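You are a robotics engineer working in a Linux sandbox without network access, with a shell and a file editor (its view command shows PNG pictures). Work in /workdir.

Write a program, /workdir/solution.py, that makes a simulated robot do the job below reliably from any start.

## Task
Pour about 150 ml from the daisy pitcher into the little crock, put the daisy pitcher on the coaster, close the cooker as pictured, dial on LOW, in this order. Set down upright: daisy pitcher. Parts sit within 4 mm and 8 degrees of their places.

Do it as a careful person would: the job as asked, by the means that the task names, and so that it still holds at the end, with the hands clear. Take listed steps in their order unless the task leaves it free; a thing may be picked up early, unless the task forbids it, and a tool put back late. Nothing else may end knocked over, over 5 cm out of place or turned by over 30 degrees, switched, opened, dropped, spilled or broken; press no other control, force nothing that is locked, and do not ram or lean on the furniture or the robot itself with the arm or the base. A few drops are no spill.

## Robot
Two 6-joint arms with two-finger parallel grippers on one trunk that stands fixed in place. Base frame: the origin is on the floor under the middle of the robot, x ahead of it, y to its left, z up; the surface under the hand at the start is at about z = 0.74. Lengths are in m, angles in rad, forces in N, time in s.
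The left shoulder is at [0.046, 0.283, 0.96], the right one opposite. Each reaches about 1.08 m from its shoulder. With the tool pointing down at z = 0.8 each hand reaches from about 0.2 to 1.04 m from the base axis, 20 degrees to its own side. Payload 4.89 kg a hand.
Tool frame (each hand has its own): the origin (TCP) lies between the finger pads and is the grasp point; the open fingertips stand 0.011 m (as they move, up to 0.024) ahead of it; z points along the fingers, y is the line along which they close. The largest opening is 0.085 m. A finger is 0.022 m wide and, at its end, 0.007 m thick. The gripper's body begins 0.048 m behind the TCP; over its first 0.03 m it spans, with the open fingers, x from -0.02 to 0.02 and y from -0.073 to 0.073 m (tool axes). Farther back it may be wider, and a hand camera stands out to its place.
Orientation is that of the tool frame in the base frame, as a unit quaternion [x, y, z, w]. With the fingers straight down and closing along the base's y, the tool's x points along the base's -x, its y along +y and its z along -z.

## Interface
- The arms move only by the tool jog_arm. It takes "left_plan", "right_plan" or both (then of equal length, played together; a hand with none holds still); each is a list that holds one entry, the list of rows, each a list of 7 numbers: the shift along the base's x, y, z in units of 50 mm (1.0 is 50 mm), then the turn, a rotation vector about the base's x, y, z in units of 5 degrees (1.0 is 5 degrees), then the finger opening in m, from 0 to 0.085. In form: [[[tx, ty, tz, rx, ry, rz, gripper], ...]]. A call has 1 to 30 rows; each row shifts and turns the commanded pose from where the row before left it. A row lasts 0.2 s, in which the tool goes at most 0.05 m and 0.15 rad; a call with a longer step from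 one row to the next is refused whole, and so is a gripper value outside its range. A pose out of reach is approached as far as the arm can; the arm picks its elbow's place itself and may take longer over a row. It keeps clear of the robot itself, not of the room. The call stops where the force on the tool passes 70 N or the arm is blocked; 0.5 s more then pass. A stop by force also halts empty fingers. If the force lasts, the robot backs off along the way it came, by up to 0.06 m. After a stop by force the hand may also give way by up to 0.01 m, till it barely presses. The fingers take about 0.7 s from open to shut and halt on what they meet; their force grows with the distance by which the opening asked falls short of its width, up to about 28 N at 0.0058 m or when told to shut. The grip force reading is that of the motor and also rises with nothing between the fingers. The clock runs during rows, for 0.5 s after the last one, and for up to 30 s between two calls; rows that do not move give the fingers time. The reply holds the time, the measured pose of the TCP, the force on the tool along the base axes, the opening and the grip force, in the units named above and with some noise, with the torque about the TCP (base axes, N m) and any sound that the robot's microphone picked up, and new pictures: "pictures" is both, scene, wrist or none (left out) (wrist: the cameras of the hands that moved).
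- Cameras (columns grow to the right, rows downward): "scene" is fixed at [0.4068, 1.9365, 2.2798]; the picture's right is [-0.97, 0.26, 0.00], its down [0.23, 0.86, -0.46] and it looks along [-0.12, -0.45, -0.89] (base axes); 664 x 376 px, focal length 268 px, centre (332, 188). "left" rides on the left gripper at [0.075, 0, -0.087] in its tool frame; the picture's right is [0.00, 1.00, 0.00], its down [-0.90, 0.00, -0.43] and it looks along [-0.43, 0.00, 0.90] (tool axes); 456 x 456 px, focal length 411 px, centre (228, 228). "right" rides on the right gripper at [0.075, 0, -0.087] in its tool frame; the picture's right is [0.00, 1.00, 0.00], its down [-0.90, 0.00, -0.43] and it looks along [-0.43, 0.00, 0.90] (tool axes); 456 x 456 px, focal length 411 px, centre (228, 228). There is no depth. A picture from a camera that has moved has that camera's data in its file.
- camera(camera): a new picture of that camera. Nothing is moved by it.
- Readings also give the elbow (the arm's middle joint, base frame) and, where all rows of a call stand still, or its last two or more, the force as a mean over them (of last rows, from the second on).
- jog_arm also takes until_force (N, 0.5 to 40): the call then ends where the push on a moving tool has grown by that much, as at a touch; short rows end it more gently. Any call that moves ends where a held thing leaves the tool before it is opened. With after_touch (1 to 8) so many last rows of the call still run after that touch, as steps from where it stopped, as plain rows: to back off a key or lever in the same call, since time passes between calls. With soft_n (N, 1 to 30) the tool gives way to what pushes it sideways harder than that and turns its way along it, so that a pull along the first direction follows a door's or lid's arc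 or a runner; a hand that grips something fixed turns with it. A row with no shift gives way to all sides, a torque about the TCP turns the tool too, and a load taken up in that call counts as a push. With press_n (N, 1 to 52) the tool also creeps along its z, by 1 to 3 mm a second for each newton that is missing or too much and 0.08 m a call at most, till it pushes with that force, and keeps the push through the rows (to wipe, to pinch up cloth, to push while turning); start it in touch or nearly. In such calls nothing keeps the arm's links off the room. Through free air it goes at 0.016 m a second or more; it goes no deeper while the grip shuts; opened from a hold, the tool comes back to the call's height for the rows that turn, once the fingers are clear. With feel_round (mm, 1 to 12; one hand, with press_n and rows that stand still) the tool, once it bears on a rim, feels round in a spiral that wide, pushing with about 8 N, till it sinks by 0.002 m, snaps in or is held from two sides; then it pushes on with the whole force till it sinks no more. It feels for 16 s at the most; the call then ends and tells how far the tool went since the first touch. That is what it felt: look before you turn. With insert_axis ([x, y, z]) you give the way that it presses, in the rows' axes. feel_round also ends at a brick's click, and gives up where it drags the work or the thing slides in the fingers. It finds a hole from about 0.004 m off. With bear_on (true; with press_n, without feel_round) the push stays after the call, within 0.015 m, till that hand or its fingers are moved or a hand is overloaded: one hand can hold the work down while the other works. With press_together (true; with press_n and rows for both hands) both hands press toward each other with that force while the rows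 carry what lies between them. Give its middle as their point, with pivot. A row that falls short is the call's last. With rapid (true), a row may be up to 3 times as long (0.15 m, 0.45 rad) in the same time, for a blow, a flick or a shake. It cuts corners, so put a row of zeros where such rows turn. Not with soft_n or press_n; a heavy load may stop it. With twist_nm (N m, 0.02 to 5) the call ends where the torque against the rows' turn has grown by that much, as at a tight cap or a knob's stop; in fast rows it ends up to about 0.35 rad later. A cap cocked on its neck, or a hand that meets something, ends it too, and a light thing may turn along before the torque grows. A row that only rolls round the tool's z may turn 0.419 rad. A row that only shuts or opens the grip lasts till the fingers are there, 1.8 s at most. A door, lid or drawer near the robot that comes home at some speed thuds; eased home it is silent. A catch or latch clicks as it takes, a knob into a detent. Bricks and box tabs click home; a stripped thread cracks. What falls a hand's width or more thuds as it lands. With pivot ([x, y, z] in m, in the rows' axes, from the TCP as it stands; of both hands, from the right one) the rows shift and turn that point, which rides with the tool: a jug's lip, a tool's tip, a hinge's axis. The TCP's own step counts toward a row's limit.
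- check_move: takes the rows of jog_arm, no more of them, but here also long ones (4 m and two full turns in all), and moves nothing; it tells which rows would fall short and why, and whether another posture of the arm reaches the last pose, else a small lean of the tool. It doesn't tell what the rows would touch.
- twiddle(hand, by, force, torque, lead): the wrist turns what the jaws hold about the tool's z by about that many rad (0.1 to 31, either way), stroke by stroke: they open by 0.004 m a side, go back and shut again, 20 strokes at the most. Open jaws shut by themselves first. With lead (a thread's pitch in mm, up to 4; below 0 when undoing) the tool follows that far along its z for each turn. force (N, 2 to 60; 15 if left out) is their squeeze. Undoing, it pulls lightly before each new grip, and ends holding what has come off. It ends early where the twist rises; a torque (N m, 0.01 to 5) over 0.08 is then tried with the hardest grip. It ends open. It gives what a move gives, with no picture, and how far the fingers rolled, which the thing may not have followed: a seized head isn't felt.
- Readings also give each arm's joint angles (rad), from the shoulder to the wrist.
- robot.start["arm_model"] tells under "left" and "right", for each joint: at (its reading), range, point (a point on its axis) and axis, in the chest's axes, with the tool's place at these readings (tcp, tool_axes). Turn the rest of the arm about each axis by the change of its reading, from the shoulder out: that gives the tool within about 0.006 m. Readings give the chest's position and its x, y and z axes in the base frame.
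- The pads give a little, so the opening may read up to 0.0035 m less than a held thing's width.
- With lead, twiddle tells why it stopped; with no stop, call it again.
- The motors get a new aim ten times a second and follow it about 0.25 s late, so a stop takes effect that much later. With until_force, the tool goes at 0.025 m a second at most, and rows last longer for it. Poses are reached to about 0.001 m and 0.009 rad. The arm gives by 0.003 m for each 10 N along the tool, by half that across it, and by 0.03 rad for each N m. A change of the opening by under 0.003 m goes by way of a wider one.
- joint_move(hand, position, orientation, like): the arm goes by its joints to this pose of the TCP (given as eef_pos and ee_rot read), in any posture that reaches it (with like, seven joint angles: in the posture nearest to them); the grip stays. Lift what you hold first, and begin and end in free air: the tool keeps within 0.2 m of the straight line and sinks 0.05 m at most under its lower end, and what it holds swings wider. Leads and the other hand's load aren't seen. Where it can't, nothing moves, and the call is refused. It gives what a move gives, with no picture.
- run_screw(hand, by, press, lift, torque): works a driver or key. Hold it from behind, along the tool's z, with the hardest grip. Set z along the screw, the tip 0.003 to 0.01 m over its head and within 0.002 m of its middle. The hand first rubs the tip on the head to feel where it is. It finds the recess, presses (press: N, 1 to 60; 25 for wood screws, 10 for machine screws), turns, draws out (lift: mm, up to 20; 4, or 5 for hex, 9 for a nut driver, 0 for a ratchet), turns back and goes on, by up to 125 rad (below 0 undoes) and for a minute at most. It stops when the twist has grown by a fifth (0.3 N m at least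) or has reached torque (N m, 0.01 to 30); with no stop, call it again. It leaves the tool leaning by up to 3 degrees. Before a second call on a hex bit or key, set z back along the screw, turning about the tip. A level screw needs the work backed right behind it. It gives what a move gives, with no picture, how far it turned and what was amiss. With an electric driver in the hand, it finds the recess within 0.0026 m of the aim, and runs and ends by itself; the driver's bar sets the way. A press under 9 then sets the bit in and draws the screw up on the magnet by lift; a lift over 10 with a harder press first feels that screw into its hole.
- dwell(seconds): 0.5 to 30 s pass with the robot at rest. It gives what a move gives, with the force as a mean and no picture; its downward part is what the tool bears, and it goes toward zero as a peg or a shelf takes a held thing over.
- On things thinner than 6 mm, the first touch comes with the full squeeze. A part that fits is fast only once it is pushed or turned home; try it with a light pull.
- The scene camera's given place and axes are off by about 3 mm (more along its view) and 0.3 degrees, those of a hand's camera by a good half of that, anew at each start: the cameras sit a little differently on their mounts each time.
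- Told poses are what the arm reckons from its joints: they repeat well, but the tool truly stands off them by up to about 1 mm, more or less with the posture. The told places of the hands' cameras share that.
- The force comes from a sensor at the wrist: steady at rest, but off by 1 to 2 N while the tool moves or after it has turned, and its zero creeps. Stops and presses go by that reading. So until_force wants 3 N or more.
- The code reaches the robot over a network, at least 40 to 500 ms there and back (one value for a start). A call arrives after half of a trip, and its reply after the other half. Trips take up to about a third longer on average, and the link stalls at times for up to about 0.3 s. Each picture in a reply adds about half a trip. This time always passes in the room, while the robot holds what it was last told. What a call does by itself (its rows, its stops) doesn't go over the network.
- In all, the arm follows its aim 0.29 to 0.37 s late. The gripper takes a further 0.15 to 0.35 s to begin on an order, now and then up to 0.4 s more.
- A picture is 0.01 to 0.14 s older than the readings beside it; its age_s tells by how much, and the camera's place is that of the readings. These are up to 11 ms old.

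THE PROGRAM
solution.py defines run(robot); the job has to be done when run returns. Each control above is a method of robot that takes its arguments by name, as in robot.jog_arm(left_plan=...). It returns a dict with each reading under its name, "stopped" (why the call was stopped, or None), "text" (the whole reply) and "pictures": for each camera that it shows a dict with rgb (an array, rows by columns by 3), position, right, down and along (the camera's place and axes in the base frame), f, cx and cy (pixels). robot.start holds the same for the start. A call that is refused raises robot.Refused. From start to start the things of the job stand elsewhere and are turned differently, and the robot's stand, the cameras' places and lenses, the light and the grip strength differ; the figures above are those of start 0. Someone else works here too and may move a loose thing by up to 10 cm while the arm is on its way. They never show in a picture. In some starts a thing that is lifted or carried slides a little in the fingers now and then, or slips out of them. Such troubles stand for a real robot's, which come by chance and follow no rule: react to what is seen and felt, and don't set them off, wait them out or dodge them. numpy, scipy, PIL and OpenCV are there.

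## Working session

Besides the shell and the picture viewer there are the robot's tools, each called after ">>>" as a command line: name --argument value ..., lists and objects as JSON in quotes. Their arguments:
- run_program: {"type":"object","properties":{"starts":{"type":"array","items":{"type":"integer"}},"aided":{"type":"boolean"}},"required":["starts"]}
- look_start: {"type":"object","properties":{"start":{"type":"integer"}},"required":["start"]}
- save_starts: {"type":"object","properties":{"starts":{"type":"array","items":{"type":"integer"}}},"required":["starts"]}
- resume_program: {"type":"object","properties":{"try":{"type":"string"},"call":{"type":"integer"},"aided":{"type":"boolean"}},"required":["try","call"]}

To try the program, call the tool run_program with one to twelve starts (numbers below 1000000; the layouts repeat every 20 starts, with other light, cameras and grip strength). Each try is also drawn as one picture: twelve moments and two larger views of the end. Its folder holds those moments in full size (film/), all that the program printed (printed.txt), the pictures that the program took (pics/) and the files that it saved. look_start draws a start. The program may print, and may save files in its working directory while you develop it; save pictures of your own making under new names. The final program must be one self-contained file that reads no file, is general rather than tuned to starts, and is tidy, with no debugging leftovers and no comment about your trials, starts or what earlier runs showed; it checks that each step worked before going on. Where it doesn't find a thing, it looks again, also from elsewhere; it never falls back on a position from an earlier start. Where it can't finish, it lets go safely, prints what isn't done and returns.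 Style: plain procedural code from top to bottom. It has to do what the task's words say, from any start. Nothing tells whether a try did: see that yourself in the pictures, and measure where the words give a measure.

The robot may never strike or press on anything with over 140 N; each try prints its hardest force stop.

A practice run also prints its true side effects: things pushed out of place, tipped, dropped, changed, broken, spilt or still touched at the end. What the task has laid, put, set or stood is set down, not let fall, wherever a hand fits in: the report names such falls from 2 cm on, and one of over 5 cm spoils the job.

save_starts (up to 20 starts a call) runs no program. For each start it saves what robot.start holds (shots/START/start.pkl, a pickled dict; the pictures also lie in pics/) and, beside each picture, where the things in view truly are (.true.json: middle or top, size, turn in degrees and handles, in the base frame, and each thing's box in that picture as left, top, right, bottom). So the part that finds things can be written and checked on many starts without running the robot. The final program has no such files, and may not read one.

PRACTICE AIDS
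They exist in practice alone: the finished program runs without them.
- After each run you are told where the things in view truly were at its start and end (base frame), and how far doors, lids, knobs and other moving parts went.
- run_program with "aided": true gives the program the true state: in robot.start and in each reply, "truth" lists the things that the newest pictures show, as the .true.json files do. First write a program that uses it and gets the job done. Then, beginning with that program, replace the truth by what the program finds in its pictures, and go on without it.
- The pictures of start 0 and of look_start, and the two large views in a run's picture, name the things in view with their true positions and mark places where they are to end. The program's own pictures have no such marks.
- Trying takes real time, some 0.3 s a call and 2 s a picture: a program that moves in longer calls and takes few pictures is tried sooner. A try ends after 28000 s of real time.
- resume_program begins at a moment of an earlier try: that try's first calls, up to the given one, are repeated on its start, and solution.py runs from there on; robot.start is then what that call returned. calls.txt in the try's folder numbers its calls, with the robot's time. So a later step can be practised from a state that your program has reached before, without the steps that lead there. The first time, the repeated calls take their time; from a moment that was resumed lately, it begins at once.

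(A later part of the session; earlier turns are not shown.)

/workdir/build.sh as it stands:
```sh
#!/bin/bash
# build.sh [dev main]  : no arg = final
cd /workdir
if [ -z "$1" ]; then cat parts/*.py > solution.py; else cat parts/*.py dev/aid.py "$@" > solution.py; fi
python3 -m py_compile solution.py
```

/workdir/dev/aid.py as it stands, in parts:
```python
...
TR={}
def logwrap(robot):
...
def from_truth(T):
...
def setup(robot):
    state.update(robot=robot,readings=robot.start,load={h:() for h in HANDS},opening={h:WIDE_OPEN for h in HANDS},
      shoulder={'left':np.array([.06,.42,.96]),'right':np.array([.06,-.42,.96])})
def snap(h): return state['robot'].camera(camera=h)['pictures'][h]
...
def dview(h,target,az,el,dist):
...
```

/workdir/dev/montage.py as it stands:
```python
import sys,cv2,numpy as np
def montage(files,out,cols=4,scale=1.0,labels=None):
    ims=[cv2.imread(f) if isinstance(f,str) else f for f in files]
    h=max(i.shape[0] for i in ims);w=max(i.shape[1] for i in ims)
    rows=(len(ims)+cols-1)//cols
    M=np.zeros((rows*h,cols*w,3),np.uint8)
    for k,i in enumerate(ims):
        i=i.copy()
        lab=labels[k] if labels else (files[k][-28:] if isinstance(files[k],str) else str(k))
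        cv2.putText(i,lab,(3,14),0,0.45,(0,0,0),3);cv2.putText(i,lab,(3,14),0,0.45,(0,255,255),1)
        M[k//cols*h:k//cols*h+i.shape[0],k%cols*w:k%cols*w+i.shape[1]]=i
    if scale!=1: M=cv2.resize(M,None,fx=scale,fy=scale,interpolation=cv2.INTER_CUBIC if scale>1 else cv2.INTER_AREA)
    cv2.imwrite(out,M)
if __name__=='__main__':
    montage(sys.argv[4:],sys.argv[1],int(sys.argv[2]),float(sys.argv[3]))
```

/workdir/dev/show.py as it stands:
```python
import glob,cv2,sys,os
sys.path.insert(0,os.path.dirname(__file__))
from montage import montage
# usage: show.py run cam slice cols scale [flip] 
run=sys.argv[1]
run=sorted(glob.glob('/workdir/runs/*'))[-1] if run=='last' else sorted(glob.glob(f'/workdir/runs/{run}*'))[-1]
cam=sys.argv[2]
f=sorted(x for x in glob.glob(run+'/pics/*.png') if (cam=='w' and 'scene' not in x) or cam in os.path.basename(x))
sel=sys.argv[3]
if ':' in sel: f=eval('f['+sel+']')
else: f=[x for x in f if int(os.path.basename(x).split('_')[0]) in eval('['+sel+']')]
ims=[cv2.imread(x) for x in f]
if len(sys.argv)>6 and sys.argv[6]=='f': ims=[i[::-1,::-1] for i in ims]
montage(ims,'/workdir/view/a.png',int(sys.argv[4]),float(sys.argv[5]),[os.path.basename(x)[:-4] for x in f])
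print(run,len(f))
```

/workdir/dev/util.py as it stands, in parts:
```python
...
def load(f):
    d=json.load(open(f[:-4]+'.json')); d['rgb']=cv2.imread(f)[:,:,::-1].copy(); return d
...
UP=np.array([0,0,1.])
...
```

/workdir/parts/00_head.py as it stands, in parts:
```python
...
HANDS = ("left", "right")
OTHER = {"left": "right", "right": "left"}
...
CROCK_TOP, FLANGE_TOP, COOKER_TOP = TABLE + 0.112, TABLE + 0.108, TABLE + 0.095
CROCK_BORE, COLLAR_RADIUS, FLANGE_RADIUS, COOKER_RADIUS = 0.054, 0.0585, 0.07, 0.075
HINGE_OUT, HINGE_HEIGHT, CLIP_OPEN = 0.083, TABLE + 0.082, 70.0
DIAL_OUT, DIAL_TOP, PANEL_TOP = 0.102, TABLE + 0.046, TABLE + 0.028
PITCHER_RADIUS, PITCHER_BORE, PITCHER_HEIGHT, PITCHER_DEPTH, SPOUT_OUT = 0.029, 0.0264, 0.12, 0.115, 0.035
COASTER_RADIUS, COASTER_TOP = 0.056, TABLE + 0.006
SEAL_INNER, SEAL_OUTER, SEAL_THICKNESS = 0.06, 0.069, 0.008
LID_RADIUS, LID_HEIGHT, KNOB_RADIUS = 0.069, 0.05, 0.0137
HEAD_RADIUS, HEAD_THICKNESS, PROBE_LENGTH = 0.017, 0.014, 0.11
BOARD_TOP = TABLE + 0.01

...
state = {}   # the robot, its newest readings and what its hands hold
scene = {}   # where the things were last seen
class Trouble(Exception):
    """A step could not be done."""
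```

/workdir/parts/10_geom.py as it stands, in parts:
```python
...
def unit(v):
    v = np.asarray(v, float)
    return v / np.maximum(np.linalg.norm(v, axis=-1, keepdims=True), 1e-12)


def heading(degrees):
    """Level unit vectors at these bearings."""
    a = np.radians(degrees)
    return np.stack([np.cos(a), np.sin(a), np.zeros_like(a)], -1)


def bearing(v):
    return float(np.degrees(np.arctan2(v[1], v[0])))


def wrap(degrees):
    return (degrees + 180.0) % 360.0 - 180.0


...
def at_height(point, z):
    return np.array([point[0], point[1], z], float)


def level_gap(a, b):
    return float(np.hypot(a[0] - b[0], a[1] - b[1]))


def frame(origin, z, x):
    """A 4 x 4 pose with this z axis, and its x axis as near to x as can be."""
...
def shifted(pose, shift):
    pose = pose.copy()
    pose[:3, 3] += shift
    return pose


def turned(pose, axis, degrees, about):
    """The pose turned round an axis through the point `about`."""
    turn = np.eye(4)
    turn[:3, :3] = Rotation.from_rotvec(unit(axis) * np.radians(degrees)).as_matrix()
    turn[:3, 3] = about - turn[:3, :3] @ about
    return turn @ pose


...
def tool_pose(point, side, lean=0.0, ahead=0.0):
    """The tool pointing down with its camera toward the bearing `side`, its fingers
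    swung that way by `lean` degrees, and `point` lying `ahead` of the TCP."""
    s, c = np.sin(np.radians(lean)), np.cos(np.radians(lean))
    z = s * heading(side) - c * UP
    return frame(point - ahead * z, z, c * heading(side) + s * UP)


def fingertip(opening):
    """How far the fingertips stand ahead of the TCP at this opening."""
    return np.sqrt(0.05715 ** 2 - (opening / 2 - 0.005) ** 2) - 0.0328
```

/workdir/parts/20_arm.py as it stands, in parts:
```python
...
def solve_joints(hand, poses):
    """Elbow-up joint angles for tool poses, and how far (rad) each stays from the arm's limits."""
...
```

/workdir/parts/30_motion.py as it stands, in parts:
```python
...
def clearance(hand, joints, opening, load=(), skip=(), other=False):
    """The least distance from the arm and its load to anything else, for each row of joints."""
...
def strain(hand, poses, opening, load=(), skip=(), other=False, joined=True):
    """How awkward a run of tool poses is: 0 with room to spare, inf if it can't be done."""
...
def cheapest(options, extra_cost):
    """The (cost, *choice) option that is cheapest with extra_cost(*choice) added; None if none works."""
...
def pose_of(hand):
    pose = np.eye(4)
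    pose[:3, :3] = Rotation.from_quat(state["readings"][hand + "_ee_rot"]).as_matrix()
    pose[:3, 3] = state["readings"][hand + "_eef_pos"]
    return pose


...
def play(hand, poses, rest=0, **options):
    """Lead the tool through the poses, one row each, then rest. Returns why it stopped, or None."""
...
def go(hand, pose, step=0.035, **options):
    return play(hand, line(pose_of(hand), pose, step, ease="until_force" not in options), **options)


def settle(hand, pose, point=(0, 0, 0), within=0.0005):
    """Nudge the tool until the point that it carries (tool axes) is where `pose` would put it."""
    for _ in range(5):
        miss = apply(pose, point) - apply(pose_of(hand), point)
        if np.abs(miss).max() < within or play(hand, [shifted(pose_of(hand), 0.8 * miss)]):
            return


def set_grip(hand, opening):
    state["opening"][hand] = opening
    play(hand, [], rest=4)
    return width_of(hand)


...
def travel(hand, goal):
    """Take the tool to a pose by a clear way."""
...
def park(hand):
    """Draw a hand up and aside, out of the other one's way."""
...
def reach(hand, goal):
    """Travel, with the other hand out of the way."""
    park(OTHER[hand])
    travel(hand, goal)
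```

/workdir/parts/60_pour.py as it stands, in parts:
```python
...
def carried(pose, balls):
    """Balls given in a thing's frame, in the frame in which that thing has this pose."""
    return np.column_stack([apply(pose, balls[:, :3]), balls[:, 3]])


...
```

View /workdir/view/a.png

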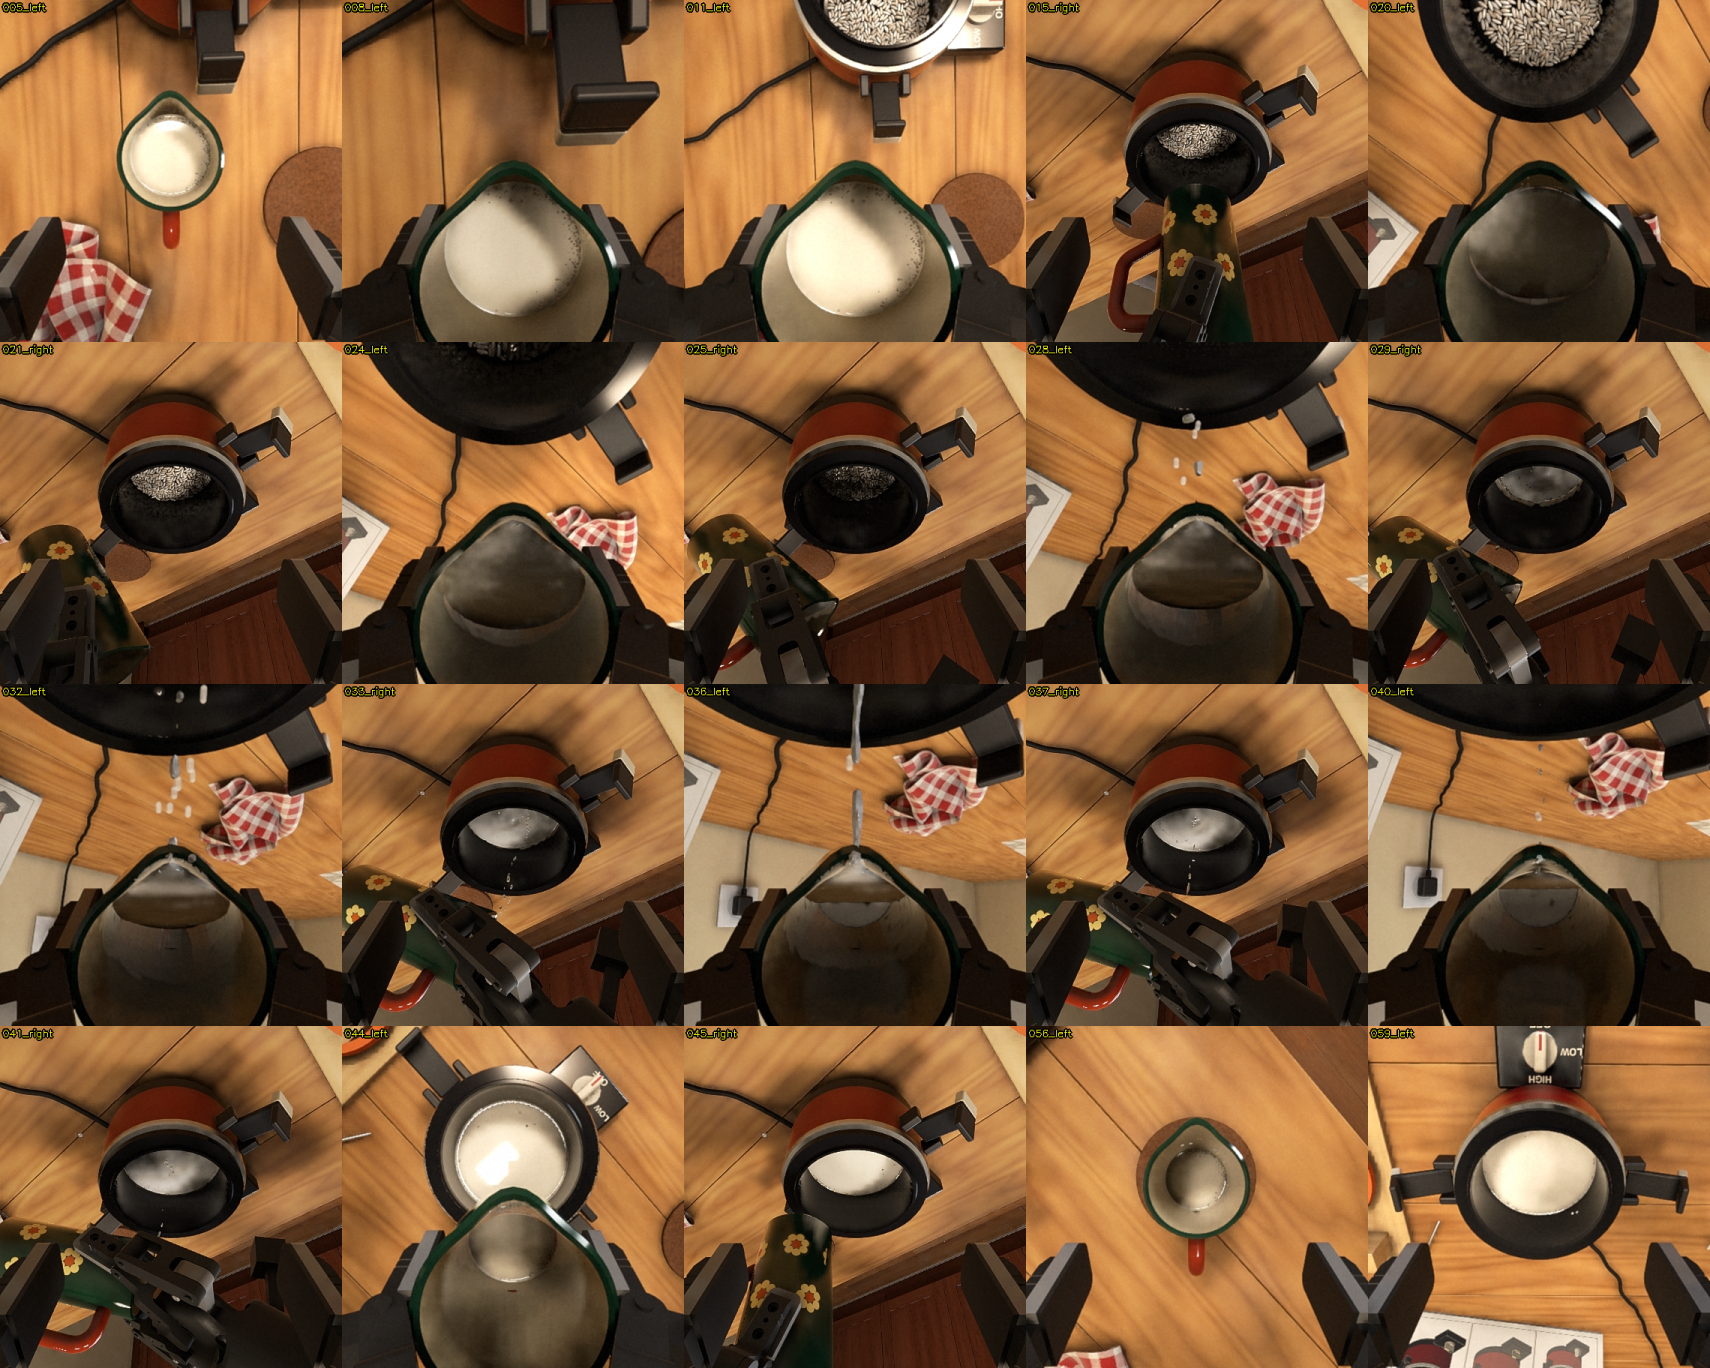

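```bash
cd /workdir
cat > parts/40_vision.py <<'E'
# ---------------------------------------------------------------- pictures

def view_of(picture):
    """A picture with its camera's pose, and its colours as logarithms, so that edges count alike in any light."""
    camera = frame(picture["position"], picture["along"], np.array(picture["right"]))
    rgb = cv2.GaussianBlur(np.asarray(picture["rgb"], np.float32), (0, 0), 0.6)
    return {"camera": camera, "f": picture["f"], "centre": np.array([picture["cx"], picture["cy"]]) - 0.5,
            "rgb": rgb, "free": np.ones(rgb.shape[:2], np.float32)}


def eye(view):
    return view["camera"][:3, 3]


def project(view, points):
    local = (points - eye(view)) @ view["camera"][:3, :3]
    return view["centre"] + view["f"] * local[..., :2] / np.maximum(local[..., 2:], 1e-3)


def ray(view, pixels):
    flat = (np.asarray(pixels, float) - view["centre"]) / view["f"]
    return unit(np.concatenate([flat, np.ones_like(flat[..., :1])], -1) @ view["camera"][:3, :3].T)


def on_level(view, pixels, z):
    rays = ray(view, pixels)
    return eye(view) + rays * (z - eye(view)[2]) / rays[..., 2:]


def sample(image, pixels):
    """Bilinear values at pixel positions of any shape; zero outside the picture."""
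    flat = np.asarray(pixels, np.float32).reshape(-1, 2)
    grid = np.pad(flat, ((0, -len(flat) % 512), (0, 0))).reshape(-1, 512, 2)
    values = cv2.remap(image, grid, None, cv2.INTER_LINEAR)
    return values.reshape(-1, *image.shape[2:])[:len(flat)].reshape(*np.shape(pixels)[:-1], *image.shape[2:])


def circle(centre, radius, count=72):
    """Points of a level circle, and the outward direction at each."""
    out = heading(np.arange(count) * 360.0 / count)
    return centre + radius * out, out


E
cat > /tmp/t.py <<'E'
import sys,glob;sys.path.insert(0,'dev')
import util
from montage import montage
for f in sorted(glob.glob('parts/*.py'))+['dev/aid.py']: exec(open(f).read())
R='runs/006_start3/pics/'
def sc(v,c,r,mask=None):
    P,o=circle(c,r,120);a=project(v,P);t=project(v,P+1e-4*np.cross(UP,o))-a;n=unit(np.c_[t[:,1],-t[:,0]])
    g=np.linalg.norm(sample(v['rgb'],a+.7*n)-sample(v['rgb'],a-.7*n),axis=1)
    return np.sqrt(g if mask is None else g[mask(P)]).mean()
from scipy.optimize import minimize
ims=[]
def draw(v,circles,c):
    im=cv2.resize((255*(v['rgb'][:,:,::-1]/255)**.7).astype(np.uint8),None,fx=2,fy=2,interpolation=cv2.INTER_CUBIC)
    for cc,r in circles:
        for p in project(v,circle(cc,r,36)[0]): cv2.circle(im,tuple(np.round(p*2+.5).astype(int)),1,(255,0,0),-1)
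    p=np.clip(project(v,c)*2,280,912-280).astype(int);ims.append(im[p[1]-280:p[1]+280,p[0]-280:p[0]+280])
for f,c in (('005_left',[.8226,.1654,.86]),('008_left',[.8226,.1654,.86]),('056_left',[.764,.304,.866]),('../../003_start3/pics/008_left',[.8226,.1654,.86])):
    v=view_of(util.load(R+f+'.png'));c=np.array(c)
    r=minimize(lambda x:-sc(v,c+[x[0]/1e3,x[1]/1e3,0],x[2]/1e3),[0,0,26.4],method='Nelder-Mead',options=dict(initial_simplex=[[0,0,26],[1,0,26],[0,1,26],[0,0,26.6]])).x
    c=c+[r[0]/1e3,r[1]/1e3,0];D=np.arange(.01,.12 if len(f)<10 else .05,.0005);s=[sc(v,c-d*UP,r[2]/1e3) for d in D];d=D[np.argmax(s)];print(f,r,d)
    draw(v,[(c,r[2]/1e3),(c-d*UP,r[2]/1e3)],c)
c=np.array([.6823,.0672,.852])
for f in ('059_left','045_right'):
    v=view_of(util.load(R+f+'.png'))
    def mask(P):
        Q=eye(v)+(P-eye(v))*((.852-eye(v)[2])/(P[:,2:]-eye(v)[2]));return np.linalg.norm(Q-c,axis=1)<.053
    s=[(sc(v,at_height(c,z),r,mask),z,r) for z in np.arange(.775,.82,.0005) for r in np.arange(.04,.056,.0005)];print(f,max(s));_,z,r=max(s)
    draw(v,[(at_height(c,z),r),(c,.054),(c,.0585),(c-.004*UP,.07),(c-.017*UP,.075)],c)
montage(ims,'view/a.png',3,1)
E
python3 /tmp/t.py
```

```text
005_left [ 1.00176208 -0.30057996 25.81369921] 0.03150000000000002
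008_left [-0.23010274 -0.36731255 25.38185259] 0.03050000000000002
056_left [ 0.48925658 -0.06479674 25.79368319] 0.09300000000000007
../../003_start3/pics/008_left [ 0.37764811  0.3538655  25.92779328] 0.03100000000000002
059_left (np.float32(11.597069), np.float64(0.7944999999999979), np.float64(0.055000000000000014))
045_right (np.float32(8.65656), np.float64(0.792999999999998), np.float64(0.055500000000000015))
```

View /workdir/view/a.png

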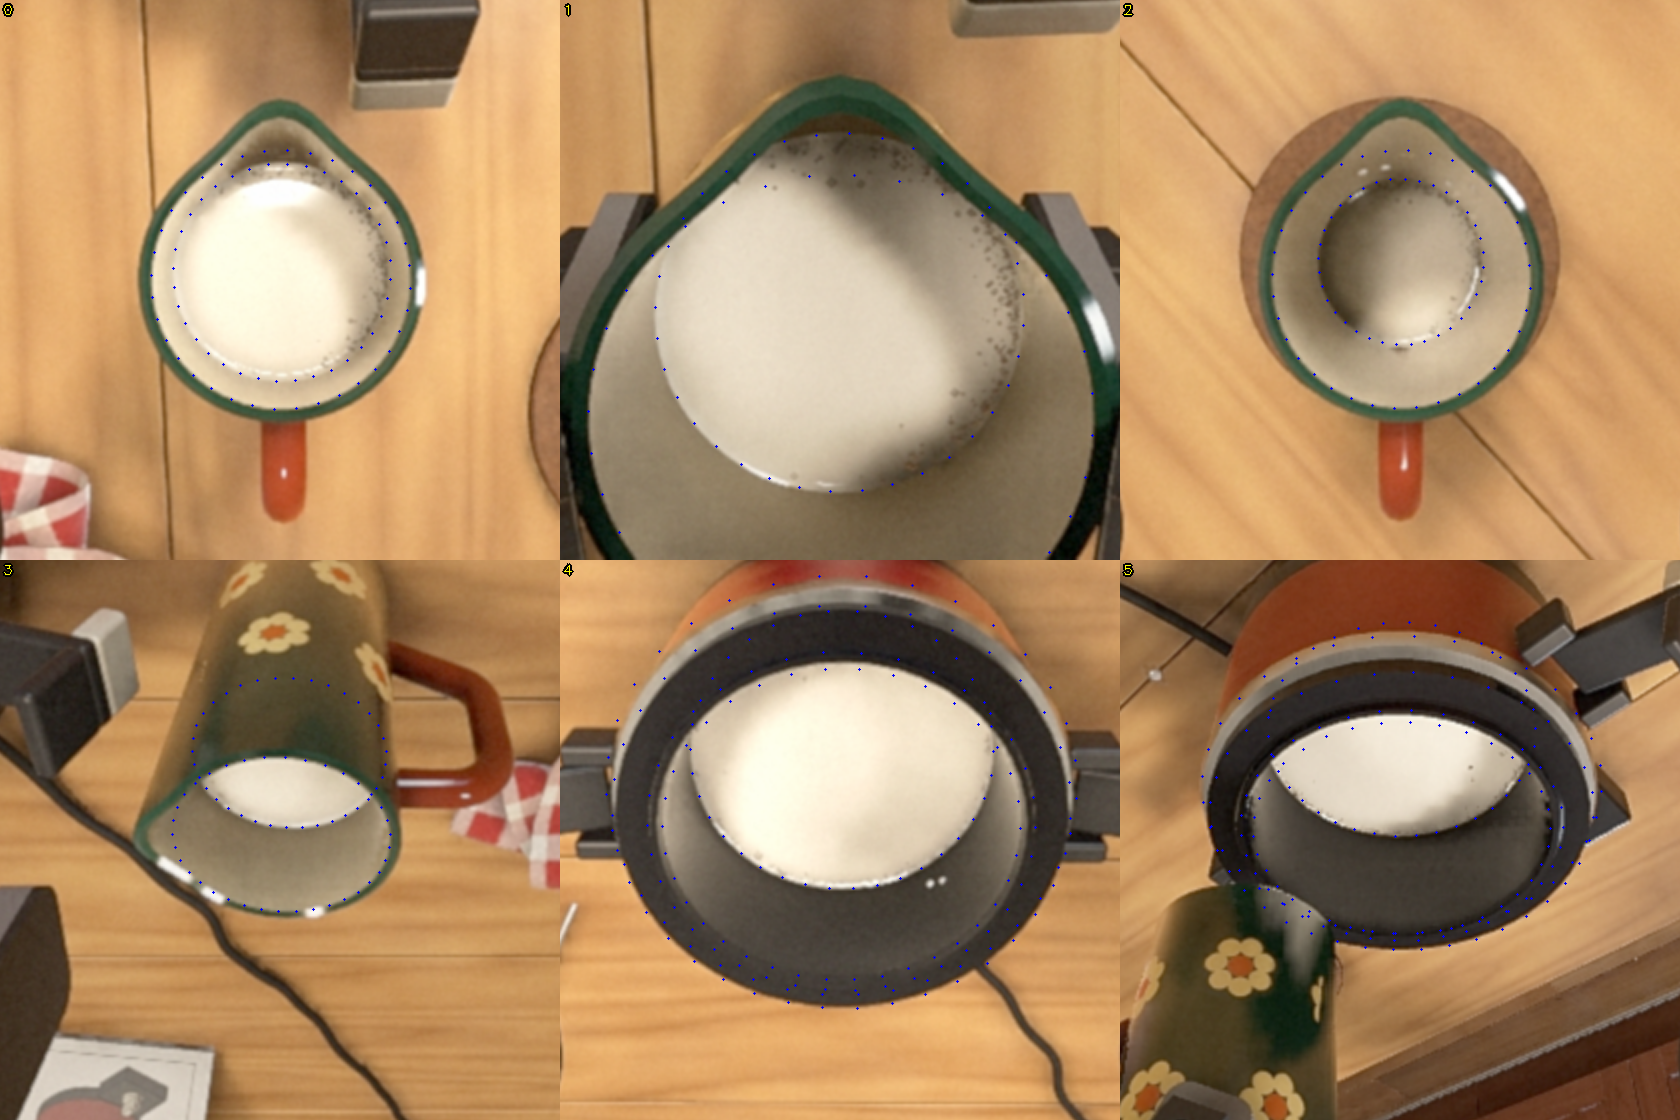

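```bash
cd /workdir
sed -i 's/0.029, 0.0264, 0.12, 0.115, 0.035/0.029, 0.026, 0.12, 0.116, 0.035/; s/= 0.054, 0.0585, 0.07, 0.075/= 0.055, 0.0585, 0.07, 0.075/' parts/00_head.py
cat > parts/70_close.py <<'E'
# ---------------------------------------------------------------- closing the cooker

def seal_grip(centre, around, flip):
    """The tool astride the seal's band at the bearing `around`; centre is the middle of the seal's top."""
    band = centre + (SEAL_INNER + SEAL_OUTER) / 2 * heading(around)
    return tool_pose(band, around + flip, 0.0, fingertip(0.009) - 0.005)


def plan_seal():
    """(hand, bearing of the grip on the board, the same on the crock, camera side)."""
    seat = at_height(scene["crock"], FLANGE_TOP + SEAL_THICKNESS)

    def cost(hand, take, lay, flip):
        ends = seal_grip(scene["seal"], take, flip), seal_grip(seat + 0.01 * UP, lay, flip)
        return (strain(hand, [ends[0], shifted(ends[0], 0.15 * UP)], 0.03, skip=("seal", "pads"))
                + strain(hand, [ends[1], shifted(ends[1], 0.06 * UP)], 0.03, skip=("cooker",)))

    options = []
    for hand, take, turn, flip in itertools.product(HANDS, np.arange(0.0, 360.0, 20.0), (0, -40, 40, -80, 80), (-90, 90)):
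        home = bearing(state["shoulder"][hand] - scene["crock"])
        awkward = abs(wrap(take + flip - home)) / 180 + abs(turn) / 100
        options.append((awkward + 3 * level_gap(scene["seal"], state["shoulder"][hand]), hand, take, take + turn, flip))
    choice = cheapest(options, cost)
    if choice is None:
        raise Trouble("the seal can't be reached")
    return choice


def knob_grip(top, side, lean):
    return tool_pose(top - 0.009 * UP, side, lean, fingertip(2 * KNOB_RADIUS) - 0.009)


def plan_lid():
    """(hand, camera side at the pick-up, the same on the crock, lean)."""
    seat = at_height(scene["crock"], KNOB_SEATED)

    def cost(hand, take, lay, lean):
        ends = knob_grip(scene["lid"], take, lean), knob_grip(seat, lay, lean)
        return (strain(hand, [ends[0], shifted(ends[0], 0.15 * UP)], 0.06, skip=("lid", "knob"))
                + strain(hand, [ends[1], shifted(ends[1], 0.05 * UP)], 0.06))

    options = []
    for hand, take, lay, lean in itertools.product(HANDS, (0, -60, 60), (0, -60, 60), (0, -20, 20)):
        shoulder = state["shoulder"][hand]
        awkward = (abs(take) + abs(lay) + 3 * abs(lean)) / 100 + 3 * level_gap(scene["lid"], shoulder)
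        options.append((awkward, hand, bearing(shoulder - scene["lid"]) + take, bearing(shoulder - seat) + lay, lean))
    choice = cheapest(options, cost)
    if choice is None:
        raise Trouble("the lid can't be reached")
    return choice


def clip_point(out, angle, along, outward=0.0):
    """A point of the clip on the side `out`, swung open by `angle`, measured from its hinge."""
    s, c = np.sin(np.radians(angle)), np.cos(np.radians(angle))
    hinge = at_height(scene["crock"], HINGE_HEIGHT) + HINGE_OUT * heading(out)
    return hinge + (along * s + outward * c) * heading(out) + (along * c - outward * s) * UP


PROBE_BALLS = np.array([[0, 0, -z, 0.004] for z in np.linspace(0.02, PROBE_LENGTH, 7)])


def thermometer_pose(head, tip):
    """Origin in the head, z from the tip to the head, y level."""
    return frame(head, head - tip, UP)


def head_grip(head, tip, flip, lean):
    return tool_pose(head, bearing(tip - head) + flip, -lean if flip else lean, fingertip(2 * HEAD_RADIUS) - 0.008)


def plan_insertion(hand, in_hand):
    """The best (cost, bearing) for standing the held thermometer in the lid's knob."""
    to_tool = np.linalg.inv(in_hand)
    home = bearing(state["shoulder"][hand] - scene["lid"])
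    best = np.inf, None
    for turn in np.arange(0.0, 360.0, 20.0):
        seated = frame(scene["lid"] + HEAD_THICKNESS / 2 * UP, UP, heading(turn)) @ to_tool
        cost = strain(hand, [shifted(seated, 0.14 * UP), seated, shifted(seated, -0.05 * seated[:3, 2])], 0.05, skip=("knob",))
        cost += abs(wrap(bearing(-seated[:3, 2]) - home)) / 120
        best = min(best, (cost, turn), key=lambda option: option[0])
    return best


def plan_thermometer():
    """(hand, flip, lean) of a grip on the head from which the stem can be stood upright."""
    head, tip = scene["thermometer"]

    def cost(hand, flip, lean):
        grip = head_grip(head, tip, flip, lean)
        total = strain(hand, [grip, shifted(grip, 0.04 * UP), shifted(grip, 0.1 * UP)], 0.05, skip=("thermometer", "pads"))
        if np.isfinite(total):
            total += plan_insertion(hand, np.linalg.inv(grip) @ thermometer_pose(head, tip))[0]
        return total

    options = [(abs(lean - 30) / 30 + flip / 180 + 2 * level_gap(head, state["shoulder"][hand]), hand, flip, lean)
               for hand, flip, lean in itertools.product(HANDS, (0, 180), range(-20, 51, 10))]
    choice = cheapest(options, cost)
    if choice is None:
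        raise Trouble("the thermometer can't be reached")
    return choice


E
sed -i 's/^BOARD_TOP = TABLE + 0.01/BOARD_TOP = TABLE + 0.01\nKNOB_SEATED = TABLE + 0.157/' parts/00_head.py
cat > dev/m2.py <<'E'
def show(n): t=TR[n];print('   TRUE',n,t.get('centre'),t.get('yaw'),t.get('tilt'),t.get('now'))
def run(robot):
    robot=logwrap(robot);setup(robot);from_truth(TR)
    h,take,lay,flip=plan_seal();o=OTHER[h];print(h,take,lay,flip)
    g=seal_grip(scene['seal'],take,flip)
    state['opening'][h]=.009
    t=tool_pose(scene['seal'],take+flip)
    reach(h,shifted(t,.06*UP));go(h,shifted(t,.012*UP));go(h,shifted(t,-.003*UP),.001,until_force=4);print('board touch',pose_of(h)[2,3]-.75)
    state['opening'][h]=.03
    go(h,shifted(t,.06*UP));go(h,shifted(g,.02*UP));go(h,g);settle(h,g);set_grip(h,0);del scene['seal'];snap(h)
    go(h,shifted(g,.14*UP));snap(h);show('lid seal')
    p=seal_grip(at_height(scene["crock"], FLANGE_TOP + SEAL_THICKNESS),lay,flip)
    go(h,shifted(p,.04*UP));go(h,shifted(p,.008*UP));settle(h,shifted(p,.008*UP));snap(h);show('lid seal')
    go(h,shifted(p,-.004*UP),.001,until_force=4);print(p[:3,3]);show('lid seal');set_grip(h,.025);go(h,shifted(p,.1*UP));snap(h);show('lid seal')
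    dview(h,scene['crock'],180,85,.24)
    h,take,lay,lean=plan_lid();g=knob_grip(scene['lid'],take,lean);state['opening'][h]=.06
    reach(h,shifted(g,.06*UP));snap(h);go(h,g);settle(h,g);set_grip(h,0);del scene['lid']
    go(h,shifted(g,.15*UP));snap(h);p=knob_grip(at_height(scene['crock'],KNOB_SEATED),lay,lean)
    go(h,shifted(p,.05*UP));go(h,shifted(p,.012*UP));settle(h,shifted(p,.012*UP));go(h,shifted(p,-.01*UP),.002,until_force=6);print(p[:3,3])
    set_grip(h,.06);go(h,shifted(p,.06*UP));snap(h);show('little cooker lid');show('lid seal')
    scene['lid']=np.array(TR['little cooker lid']['centre'])+.025*UP
    for h,out in (('right',scene['front']+90),('left',scene['front']-90)):
        side=out if h=='right' else out+180
        f=lambda a,al=.04,ow=0:tool_pose(clip_point(out,a,al,ow),side,0,fingertip(.022)-.007)
        state['opening'][h]=.045
        reach(h,shifted(f(70),.07*UP));snap(h);go(h,f(70));set_grip(h,.019)
        for a0 in (70,50,30,20,10):
            play(h,[f(a) for a in np.linspace(a0,a0-(20 if a0>30 else 10),5)[1:]]);show(h+' lid clip')
        set_grip(h,.045);go(h,shifted(f(0),.08*UP));snap(h);show(h+' lid clip');show('little crock')
    h,flip,lean=plan_thermometer();print(h,flip,lean);o=OTHER[h];head,tip=scene['thermometer'];g=head_grip(head,tip,flip,lean)
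    state['opening'][h]=.05
    reach(h,shifted(g,.1*UP));snap(h);go(h,g);settle(h,g);set_grip(h,0);del scene['thermometer']
    ih=np.linalg.inv(pose_of(h))@thermometer_pose(head,tip);state['load'][h]=carried(ih,PROBE_BALLS)
    go(h,shifted(g,.1*UP));snap(h);show('dial thermometer')
    _,turn=plan_insertion(h,ih);p=frame(scene["lid"] + HEAD_THICKNESS / 2 * UP, UP, heading(turn))@np.linalg.inv(ih)
    travel(h,shifted(p,.14*UP));go(h,shifted(p,.112*UP));snap(h);dview(o,scene['lid']+.04*UP,100,20,.22);show('dial thermometer')
    go(h,shifted(p,-.005*UP),.004,until_force=5);print(p[:3,3]);snap(o);set_grip(h,.055);go(h,shifted(pose_of(h),-.06*p[:3,2]));snap(o);show('dial thermometer')
    park(h);h='left';D=at_height(scene['crock'],DIAL_TOP)+DIAL_OUT*heading(scene['front'])
    g=tool_pose(D+.003*UP,scene['front']+180,50,fingertip(.01)-.008);state['opening'][h]=.03
    print([strain(h,[turned(g,UP,-a,D)],.02,skip=('dial',)) for a in (0,30,60,90)],solve_joints(h,[turned(g,UP,-a,D) for a in (0,45,90)]))
    g=tool_pose(D+.003*UP,scene['front'],-45,fingertip(.01)-.008)
    print(clearance(h,solve_joints(h,[turned(g,UP,-a,D) for a in (0,30,60,90)])[0],.02,skip=('dial',)))
    reach(h,shifted(g,-.08*g[:3,2]));snap(h);go(h,g);set_grip(h,0)
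    for a in (20,45,70,90):
        play(h,[turned(g,UP,-b,D) for b in np.linspace(a-20,a,4)]);show('little cooker dial')
    set_grip(h,.022);g=pose_of(h);go(h,shifted(g,-.04*g[:3,2]));snap(h);show('little cooker dial')
    dview(h,scene['lid'],135,70,.24)
E
sed -i "s/print(' #%d'%state\['n'\].*/print(' #%d'%state['n'],r['clock'],h[0],len(k[h+'_plan'][0]),r[h+'_eef_pos'],'F',r[h+'_force'],'w',r[h+'_grip_width'],r[h+'_finger_force'],[e[:75] for e in extra] or '')/" dev/aid.py
./build.sh dev/m2.py
```

```text
(no output)
```

>>> run_program --starts '[1]' --aided true

```text
start 1: the program ran to its end; ended at 191 s after 97 calls; force stops 0; side effects: none; picture: runs/007_start1/film.png
truly, at the start (base frame, m): daisy pitcher middle [0.836, -0.079, 0.8], turned -128.0 degrees; little crock middle [0.647, -0.11, 0.811], turned -135.0 degrees; coaster top [0.728, 0.127, 0.746], turned 45.0 degrees; little slow cooker middle [0.627, -0.09, 0.788], turned -135.0 degrees; lid seal middle [0.462, -0.316, 0.764], turned -135.0 degrees; little cooker lid middle [0.352, -0.18, 0.775], turned -145.0 degrees; dial thermometer middle [0.554, -0.424, 0.755], turned -123.0 degrees; left lid clip middle [0.725, -0.032, 0.833], turned to 70.0 degrees (shut 0.0, open 70.0); little cooker dial middle [0.575, -0.038, 0.777], turned to 0.0 degrees (shut 0.0, open 180.0); right lid clip middle [0.569, -0.188, 0.833], turned to 70.0 degrees (shut 0.0, open 70.0); coaster middle [0.728, 0.127, 0.743], turned -135.0 degrees
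truly, at the end (base frame, m): daisy pitcher middle [0.836, -0.079, 0.8], turned -128.0 degrees; little crock middle [0.642, -0.12, 0.811], turned -142.0 degrees; coaster top [0.728, 0.127, 0.746], turned 45.0 degrees; little slow cooker middle [0.623, -0.099, 0.788], turned -141.0 degrees; lid seal middle [0.644, -0.119, 0.852], turned -142.0 degrees; little cooker lid middle [0.644, -0.119, 0.871], turned -164.0 degrees; dial thermometer middle [0.631, -0.127, 0.939], turned 137.0 degrees; left lid clip middle [0.726, -0.052, 0.835], turned to 65.8 degrees (shut 0.0, open 70.0); right lid clip middle [0.555, -0.19, 0.834], turned to 66.7 degrees (shut 0.0, open 70.0); little cooker dial middle [0.576, -0.042, 0.777], turned to 88.6 degrees (shut 0.0, open 180.0); coaster middle [0.728, 0.127, 0.743], turned -135.0 degrees; drying board middle [0.438, -0.291, 0.767], turned -135.0 degrees
truly, parts that move: left lid clip turns from 0 (shut) to 70 (open) degrees: 70 at the start, 65.6 to 70 on the way, 65.8 at the end; little cooker dial turns from 0 (shut) to 180 (open) degrees: 0 at the start, 0 to 88.6 on the way, 88.6 at the end; right lid clip turns from 0 (shut) to 70 (open) degrees: 70 at the start, 66 to 70 on the way, 66.7 at the end
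 0.7809] F [-1.1, -0.4, -1.5] w 0.0495 0.2 
 #70 136.8 r 4 [0.5061, -0.3924, 0.781] F [-1.0, -0.5, -0.9] w 0.0337 44.6 
 #71 138.7 r 5 [0.505, -0.3929, 0.8807] F [-1.2, -0.4, -1.8] w 0.0337 44.2 
   TRUE dial thermometer [0.554, -0.425, 0.855] -122.0 76 None
 #73 146.0 r 30 [0.6365, -0.1142, 1.1334] F [0.2, 0.6, 0.3] w 0.0337 44.6 
 #74 147.4 r 3 [0.6366, -0.1143, 1.0534] F [0.0, 1.0, 0.5] w 0.0337 44.8 
 #75 148.7 r 2 [0.6364, -0.1143, 1.0254] F [0.0, 1.0, 0.8] w 0.0337 44.7 
 #77 155.0 l 25 [0.6311, -0.0191, 1.002] F [0.8, -0.1, -0.5] w 0.0455 0.1 
   TRUE dial thermometer [0.647, -0.11, 0.962] 118.0 0 None
 #79 157.2 r 30 [0.6364, -0.1143, 1.0177] F [0.0, -0.1, 0.6] w 0.0337 44.6 ['stopped in row 5 (right hand): the force on the tool changed by as much as ']
[ 0.6365 -0.1143  0.9135]
 #81 159.8 r 4 [0.6363, -0.1143, 1.0177] F [0.3, 0.0, 0.6] w 0.0551 0.0 
 #82 161.3 r 3 [0.596, -0.1289, 1.0583] F [0.4, 0.1, 0.0] w 0.0551 0.1 
   TRUE dial thermometer [0.642, -0.117, 0.939] 145.0 18 None
 #84 166.6 r 20 [0.4073, -0.5136, 1.221] F [1.0, -0.7, 0.4] w 0.0551 0.0 
[np.float64(1.872003566968784), np.float64(2.0154665171981616), np.float64(2.5601910674189154), inf] (array([[0.4272, 0.7918, 2.0818, 3.7138, 1.2989, 2.9055],
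       [0.2331, 0.7312, 1.931 , 2.9309, 0.7298, 1.9246],
       [0.2669, 0.8424, 1.3777, 1.6866, 0.8428, 0.8448]]), array([0.0745, 0.3798, 0.4928]))
[ 0.0151  0.0089  0.007  -0.0144]
 #85 169.8 l 12 [0.5266, 0.0104, 0.8568] F [0.9, -0.4, -0.3] w 0.0304 0.0 
 #87 171.9 l 4 [0.5665, -0.0301, 0.8012] F [0.3, 0.0, -0.8] w 0.0304 0.2 
 #88 174.2 l 4 [0.5676, -0.0287, 0.8013] F [3.2, 3.1, -0.5] w 0.0099 44.5 
 #89 175.8 l 4 [0.57, -0.0268, 0.8016] F [2.7, 5.9, 4.4] w 0.0099 44.8 
   TRUE little cooker dial [0.576, -0.039, 0.777] None None 21.5
 #90 177.5 l 4 [0.5751, -0.0262, 0.8019] F [4.5, 4.3, 4.6] w 0.0099 44.7 
   TRUE little cooker dial [0.575, -0.04, 0.777] None None 46.6
 #91 179.1 l 4 [0.5809, -0.0272, 0.8017] F [5.9, 5.4, 9.2] w 0.0099 44.9 
   TRUE little cooker dial [0.575, -0.04, 0.777] None None 71.8
 #92 180.8 l 4 [0.5851, -0.0307, 0.8015] F [9.7, 3.1, 5.1] w 0.0099 44.7 
   TRUE little cooker dial [0.576, -0.041, 0.777] None None 82.7
 #93 182.8 l 4 [0.5821, -0.0277, 0.7998] F [-0.2, 13.0, 6.4] w 0.0221 0.1 
 #94 184.1 l 2 [0.6006, -0.0108, 0.8249] F [1.0, -0.8, 0.1] w 0.0224 0.1 ['heard: click']
   TRUE little cooker dial [0.576, -0.042, 0.777] None None 88.6
 #96 190.6 l 26 [0.6356, -0.099, 1.0276] F [1.4, 0.2, 0.3] w 0.0224 0.2
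```

```bash
cd /workdir; python3 dev/show.py last w 2: 6 0.65;  head -c 6000 runs/007*/printed.txt
```

```text
/workdir/runs/007_start1 21
right 100.0 100.0 90
 #1 5.0 l 21 [0.4077, 0.5133, 1.2199] F [0.0, -0.1, 0.4] w 0.0851 0.1 
 #2 8.8 r 15 [0.4617, -0.3162, 0.8278] F [0.1, -0.1, 0.1] w 0.0079 0.0 
 #3 10.3 r 3 [0.4621, -0.316, 0.7807] F [0.0, -0.1, 0.4] w 0.0079 0.1 
 #4 12.7 r 16 [0.4623, -0.3157, 0.7741] F [-0.3, 0.0, 0.5] w 0.0079 0.0 ['stopped in row 8 (right hand): the force on the tool changed by as much as ']
board touch 0.02410000000000001
 #5 14.2 r 3 [0.4616, -0.3157, 0.8279] F [-0.2, 0.1, -0.7] w 0.03 0.1 
 #6 15.6 r 3 [0.4509, -0.253, 0.8077] F [-0.1, -0.1, 0.2] w 0.03 0.1 
 #7 16.7 r 1 [0.4512, -0.2527, 0.7874] F [-0.4, 0.4, 0.2] w 0.03 0.2 
 #8 18.9 r 4 [0.4513, -0.2529, 0.7874] F [-0.3, 0.2, -0.2] w 0.0096 44.9 
 #10 21.4 r 6 [0.4503, -0.252, 0.9269] F [-0.3, 0.3, -0.9] w 0.0096 44.6 
   TRUE lid seal [0.461, -0.315, 0.903] -136.0 0 None
 #12 25.1 r 12 [0.6357, -0.046, 0.916] F [-0.6, -0.2, -0.3] w 0.0096 45.5 
 #13 26.3 r 2 [0.6356, -0.0465, 0.8834] F [-0.6, 0.5, -0.3] w 0.0096 45.1 
   TRUE lid seal [0.646, -0.11, 0.86] -136.0 0 None
 #15 29.7 r 13 [0.6361, -0.0464, 0.8763] F [0.0, 0.0, 0.9] w 0.0096 44.5 ['stopped in row 11 (right hand): the force on the tool changed by as much as']
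[ 0.6358 -0.0465  0.8753]
   TRUE lid seal [0.647, -0.11, 0.853] -136.0 0 None
 #16 31.8 r 4 [0.6361, -0.0464, 0.8763] F [0.4, 0.0, 0.0] w 0.0251 0.1 
 #17 33.6 r 5 [0.6358, -0.0464, 0.9755] F [0.1, 0.6, -0.3] w 0.0251 0.0 
   TRUE lid seal [0.647, -0.11, 0.852] -136.0 0 None
 #19 36.2 r 6 [0.6657, -0.1102, 0.9838] F [0.6, 0.1, -0.2] w 0.0251 0.1 
 #21 42.2 r 24 [0.3528, -0.1802, 0.8656] F [-0.1, 0.0, -0.5] w 0.0601 0.1 
 #23 44.1 r 3 [0.3519, -0.1799, 0.805] F [-0.4, 0.2, -0.1] w 0.0601 0.1 
 #24 45.2 r 1 [0.3519, -0.18, 0.8051] F [-0.2, 0.1, -0.4] w 0.0601 0.1 
 #25 46.2 r 1 [0.3517, -0.1799, 0.8063] F [-0.4, 0.3, -0.5] w 0.0601 0.0 
 #26 47.3 r 1 [0.3517, -0.18, 0.8062] F [-0.2, -0.1, -0.5] w 0.0601 0.0 
 #27 48.3 r 1 [0.3518, -0.1799, 0.8051] F [-0.5, 0.2, -0.4] w 0.0601 0.0 
 #28 49.4 r 1 [0.3518, -0.1799, 0.8052] F [-0.4, 0.1, -0.4] w 0.0601 0.1 
 #29 51.6 r 4 [0.352, -0.18, 0.8054] F [-0.3, 0.5, -0.8] w 0.0281 44.8 
 #30 53.9 r 7 [0.3521, -0.1795, 0.9561] F [-0.2, 0.2, -2.6] w 0.0281 44.6 
 #32 57.7 r 13 [0.6475, -0.1099, 0.9526] F [-0.1, 0.1, -2.2] w 0.0281 45.3 
 #33 59.0 r 2 [0.6473, -0.1109, 0.9141] F [-0.5, 0.9, -1.9] w 0.0281 44.9 
 #34 60.0 r 1 [0.6468, -0.1096, 0.9149] F [-0.2, 0.4, -2.0] w 0.0281 44.7 
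 #35 62.9 r 12 [0.6469, -0.1098, 0.9017] F [0.0, 0.1, 0.0] w 0.0281 44.8 ['stopped in row 10 (right hand): the force on the tool changed by as much as']
[ 0.647  -0.11    0.9027]
 #36 65.1 r 4 [0.647, -0.1097, 0.9017] F [-0.2, 0.2, 0.0] w 0.0601 0.1 
 #37 66.6 r 3 [0.6468, -0.1097, 0.9626] F [-0.1, 0.3, -0.7] w 0.0601 0.0 
   TRUE little cooker lid [0.647, -0.11, 0.871] -157.0 0 None
   TRUE lid seal [0.647, -0.11, 0.852] -136.0 0 None
 #39 69.3 r 7 [0.5618, -0.1961, 0.9223] F [-0.1, 0.6, -0.5] w 0.0452 0.0 
 #41 71.2 r 3 [0.5612, -0.195, 0.8529] F [-0.5, -0.2, -0.3] w 0.0452 0.0 
 #42 74.0 r 4 [0.5615, -0.1953, 0.8533] F [-1.2, -0.4, 1.4] w 0.0241 26.7 
 #43 75.7 r 4 [0.5651, -0.1906, 0.8625] F [-5.6, -1.6, -3.2] w 0.0241 26.7 
   TRUE right lid clip [0.572, -0.183, 0.842] None None 70.0
 #44 77.3 r 4 [0.572, -0.1838, 0.8765] F [-11.8, -6.0, 2.3] w 0.0241 25.9 
   TRUE right lid clip [0.579, -0.177, 0.855] None None 70.0
 #45 78.9 r 4 [0.5803, -0.1777, 0.8758] F [-8.4, -3.3, 0.2] w 0.0241 26.5 
   TRUE right lid clip [0.588, -0.171, 0.854] None None 70.0
 #46 80.6 r 4 [0.5828, -0.1747, 0.8797] F [-10.6, -5.9, 2.4] w 0.0241 26.4 
   TRUE right lid clip [0.59, -0.168, 0.858] None None 70.0
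 #47 82.2 r 4 [0.5871, -0.1694, 0.8795] F [-13.3, -7.8, 5.2] w 0.0241 26.4 
   TRUE right lid clip [0.594, -0.163, 0.858] None None 70.0
 #48 85.5 r 4 [0.5866, -0.1699, 0.8784] F [-0.2, 0.0, -0.4] w 0.0449 0.2 
 #49 87.2 r 4 [0.5926, -0.1654, 0.9586] F [-0.1, 0.3, -1.1] w 0.0449 0.0 
   TRUE right lid clip [0.584, -0.176, 0.835] None None 66.0
   TRUE little crock [0.66, -0.1, 0.811] -136.0 0 None
 #51 92.2 r 19 [0.4079, -0.5133, 1.22] F [1.4, 0.3, 0.5] w 0.0449 0.0 
 #52 98.3 l 26 [0.7325, -0.0251, 0.9233] F [-0.6, 1.0, -0.2] w 0.0452 0.0 
 #54 100.3 l 4 [0.7321, -0.0247, 0.852] F [-0.9, 0.2, -0.1] w 0.0452 0.0 
 #55 102.6 l 4 [0.7336, -0.025, 0.8532] F [4.1, -2.3, 0.5] w 0.0241 29.4 
 #56 104.3 l 4 [0.7279, -0.0279, 0.8623] F [2.6, 1.7, -4.2] w 0.0241 29.8 
   TRUE left lid clip [0.733, -0.023, 0.843] None None 70.0
 #57 106.5 l 4 [0.7204, -0.0357, 0.8758] F [3.5, 6.6, -0.6] w 0.0241 26.6 
   TRUE left lid clip [0.726, -0.03, 0.856] None None 70.0
 #58 108.1 l 4 [0.7174, -0.0394, 0.8802] F [7.5, 12.2, 6.4] w 0.0241 27.0 
   TRUE left lid clip [0.724, -0.034, 0.861] None None 70.0
 #59 109.8 l 4 [0.7098, -0.0479, 0.8768] F [6.2, 8.3, 3.2] w 0.0241 27.6 
   TRUE left lid clip [0.716, -0.042, 0.857] None None 68.2
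 #60 111.4 l 4 [0.7066, -0.0496, 0.8804] F [5.7, 10.8, 5.7] w 0.0241 26.9 
   TRUE left lid clip [0.713, -0.044, 0.861] None None 69.7
 #61 114.4 l 4 [0.7074, -0.0495, 0.8792] F [-1.3, -0.1, -0.5] w 0.0455 0.0 
 #62 116.0 l 4 [0.6998, -0.0565, 0.9563] F [-0.5, 0.5, -0.1] w 0.0455 0.0 
   TRUE left lid clip [0.728, -0.032, 0.835] None None 65.6
   TRUE little crock [0.652, -0.108, 0.811] -136.0 0 None
right 0 30
 #64 122.5 l 26 [0.4082, 0.5132, 1.2196] F [-0.2, 0.6, 0.1] w 0.0455 0.0 
 #65 129.4 r 30 [0.5215, -0.4114, 0.8982] F [-0.7, -0.5, -0.7] w 0.0495 0.1 
 #66 131.2 r 5 [0.5056, -0.3925, 0.8806] F [-1.0, -0.3, -1.0] w 0.0495 0.0 
 #68 133.5 r 5 [0.506, -0.3925, 0.7794] F [-1.3, -0.5, -1.3] w 0.0495 0.0 
 #69 134.6 r 1 [0.5061, -0.3924, 0.7809] F [-1.1, -0.4, -1.5] w 0.0495 0.2 
 #70 136.8 r 4 [0.5061, -0.3924, 0.781] F [-1.0, -0.5, -0.9] w 0.0337 44.6 
 #71 138.7 r 5 [0.505, -0.3929, 0.8807] F [-1.2, -0.4, -1.8] w 0.0337 44.2 
   TRUE dial thermometer [0.554, -0.425, 0.855] -122.0 76 None
 #73 146.0 r 30 [0.6365, -0.1142, 1.1334] F [0.2, 0.6, 0.3] w 0.0337 44.6 
 #74 147.4 r 3 [0.6366, -0.1143, 1.0534] F [0.0, 1.
```

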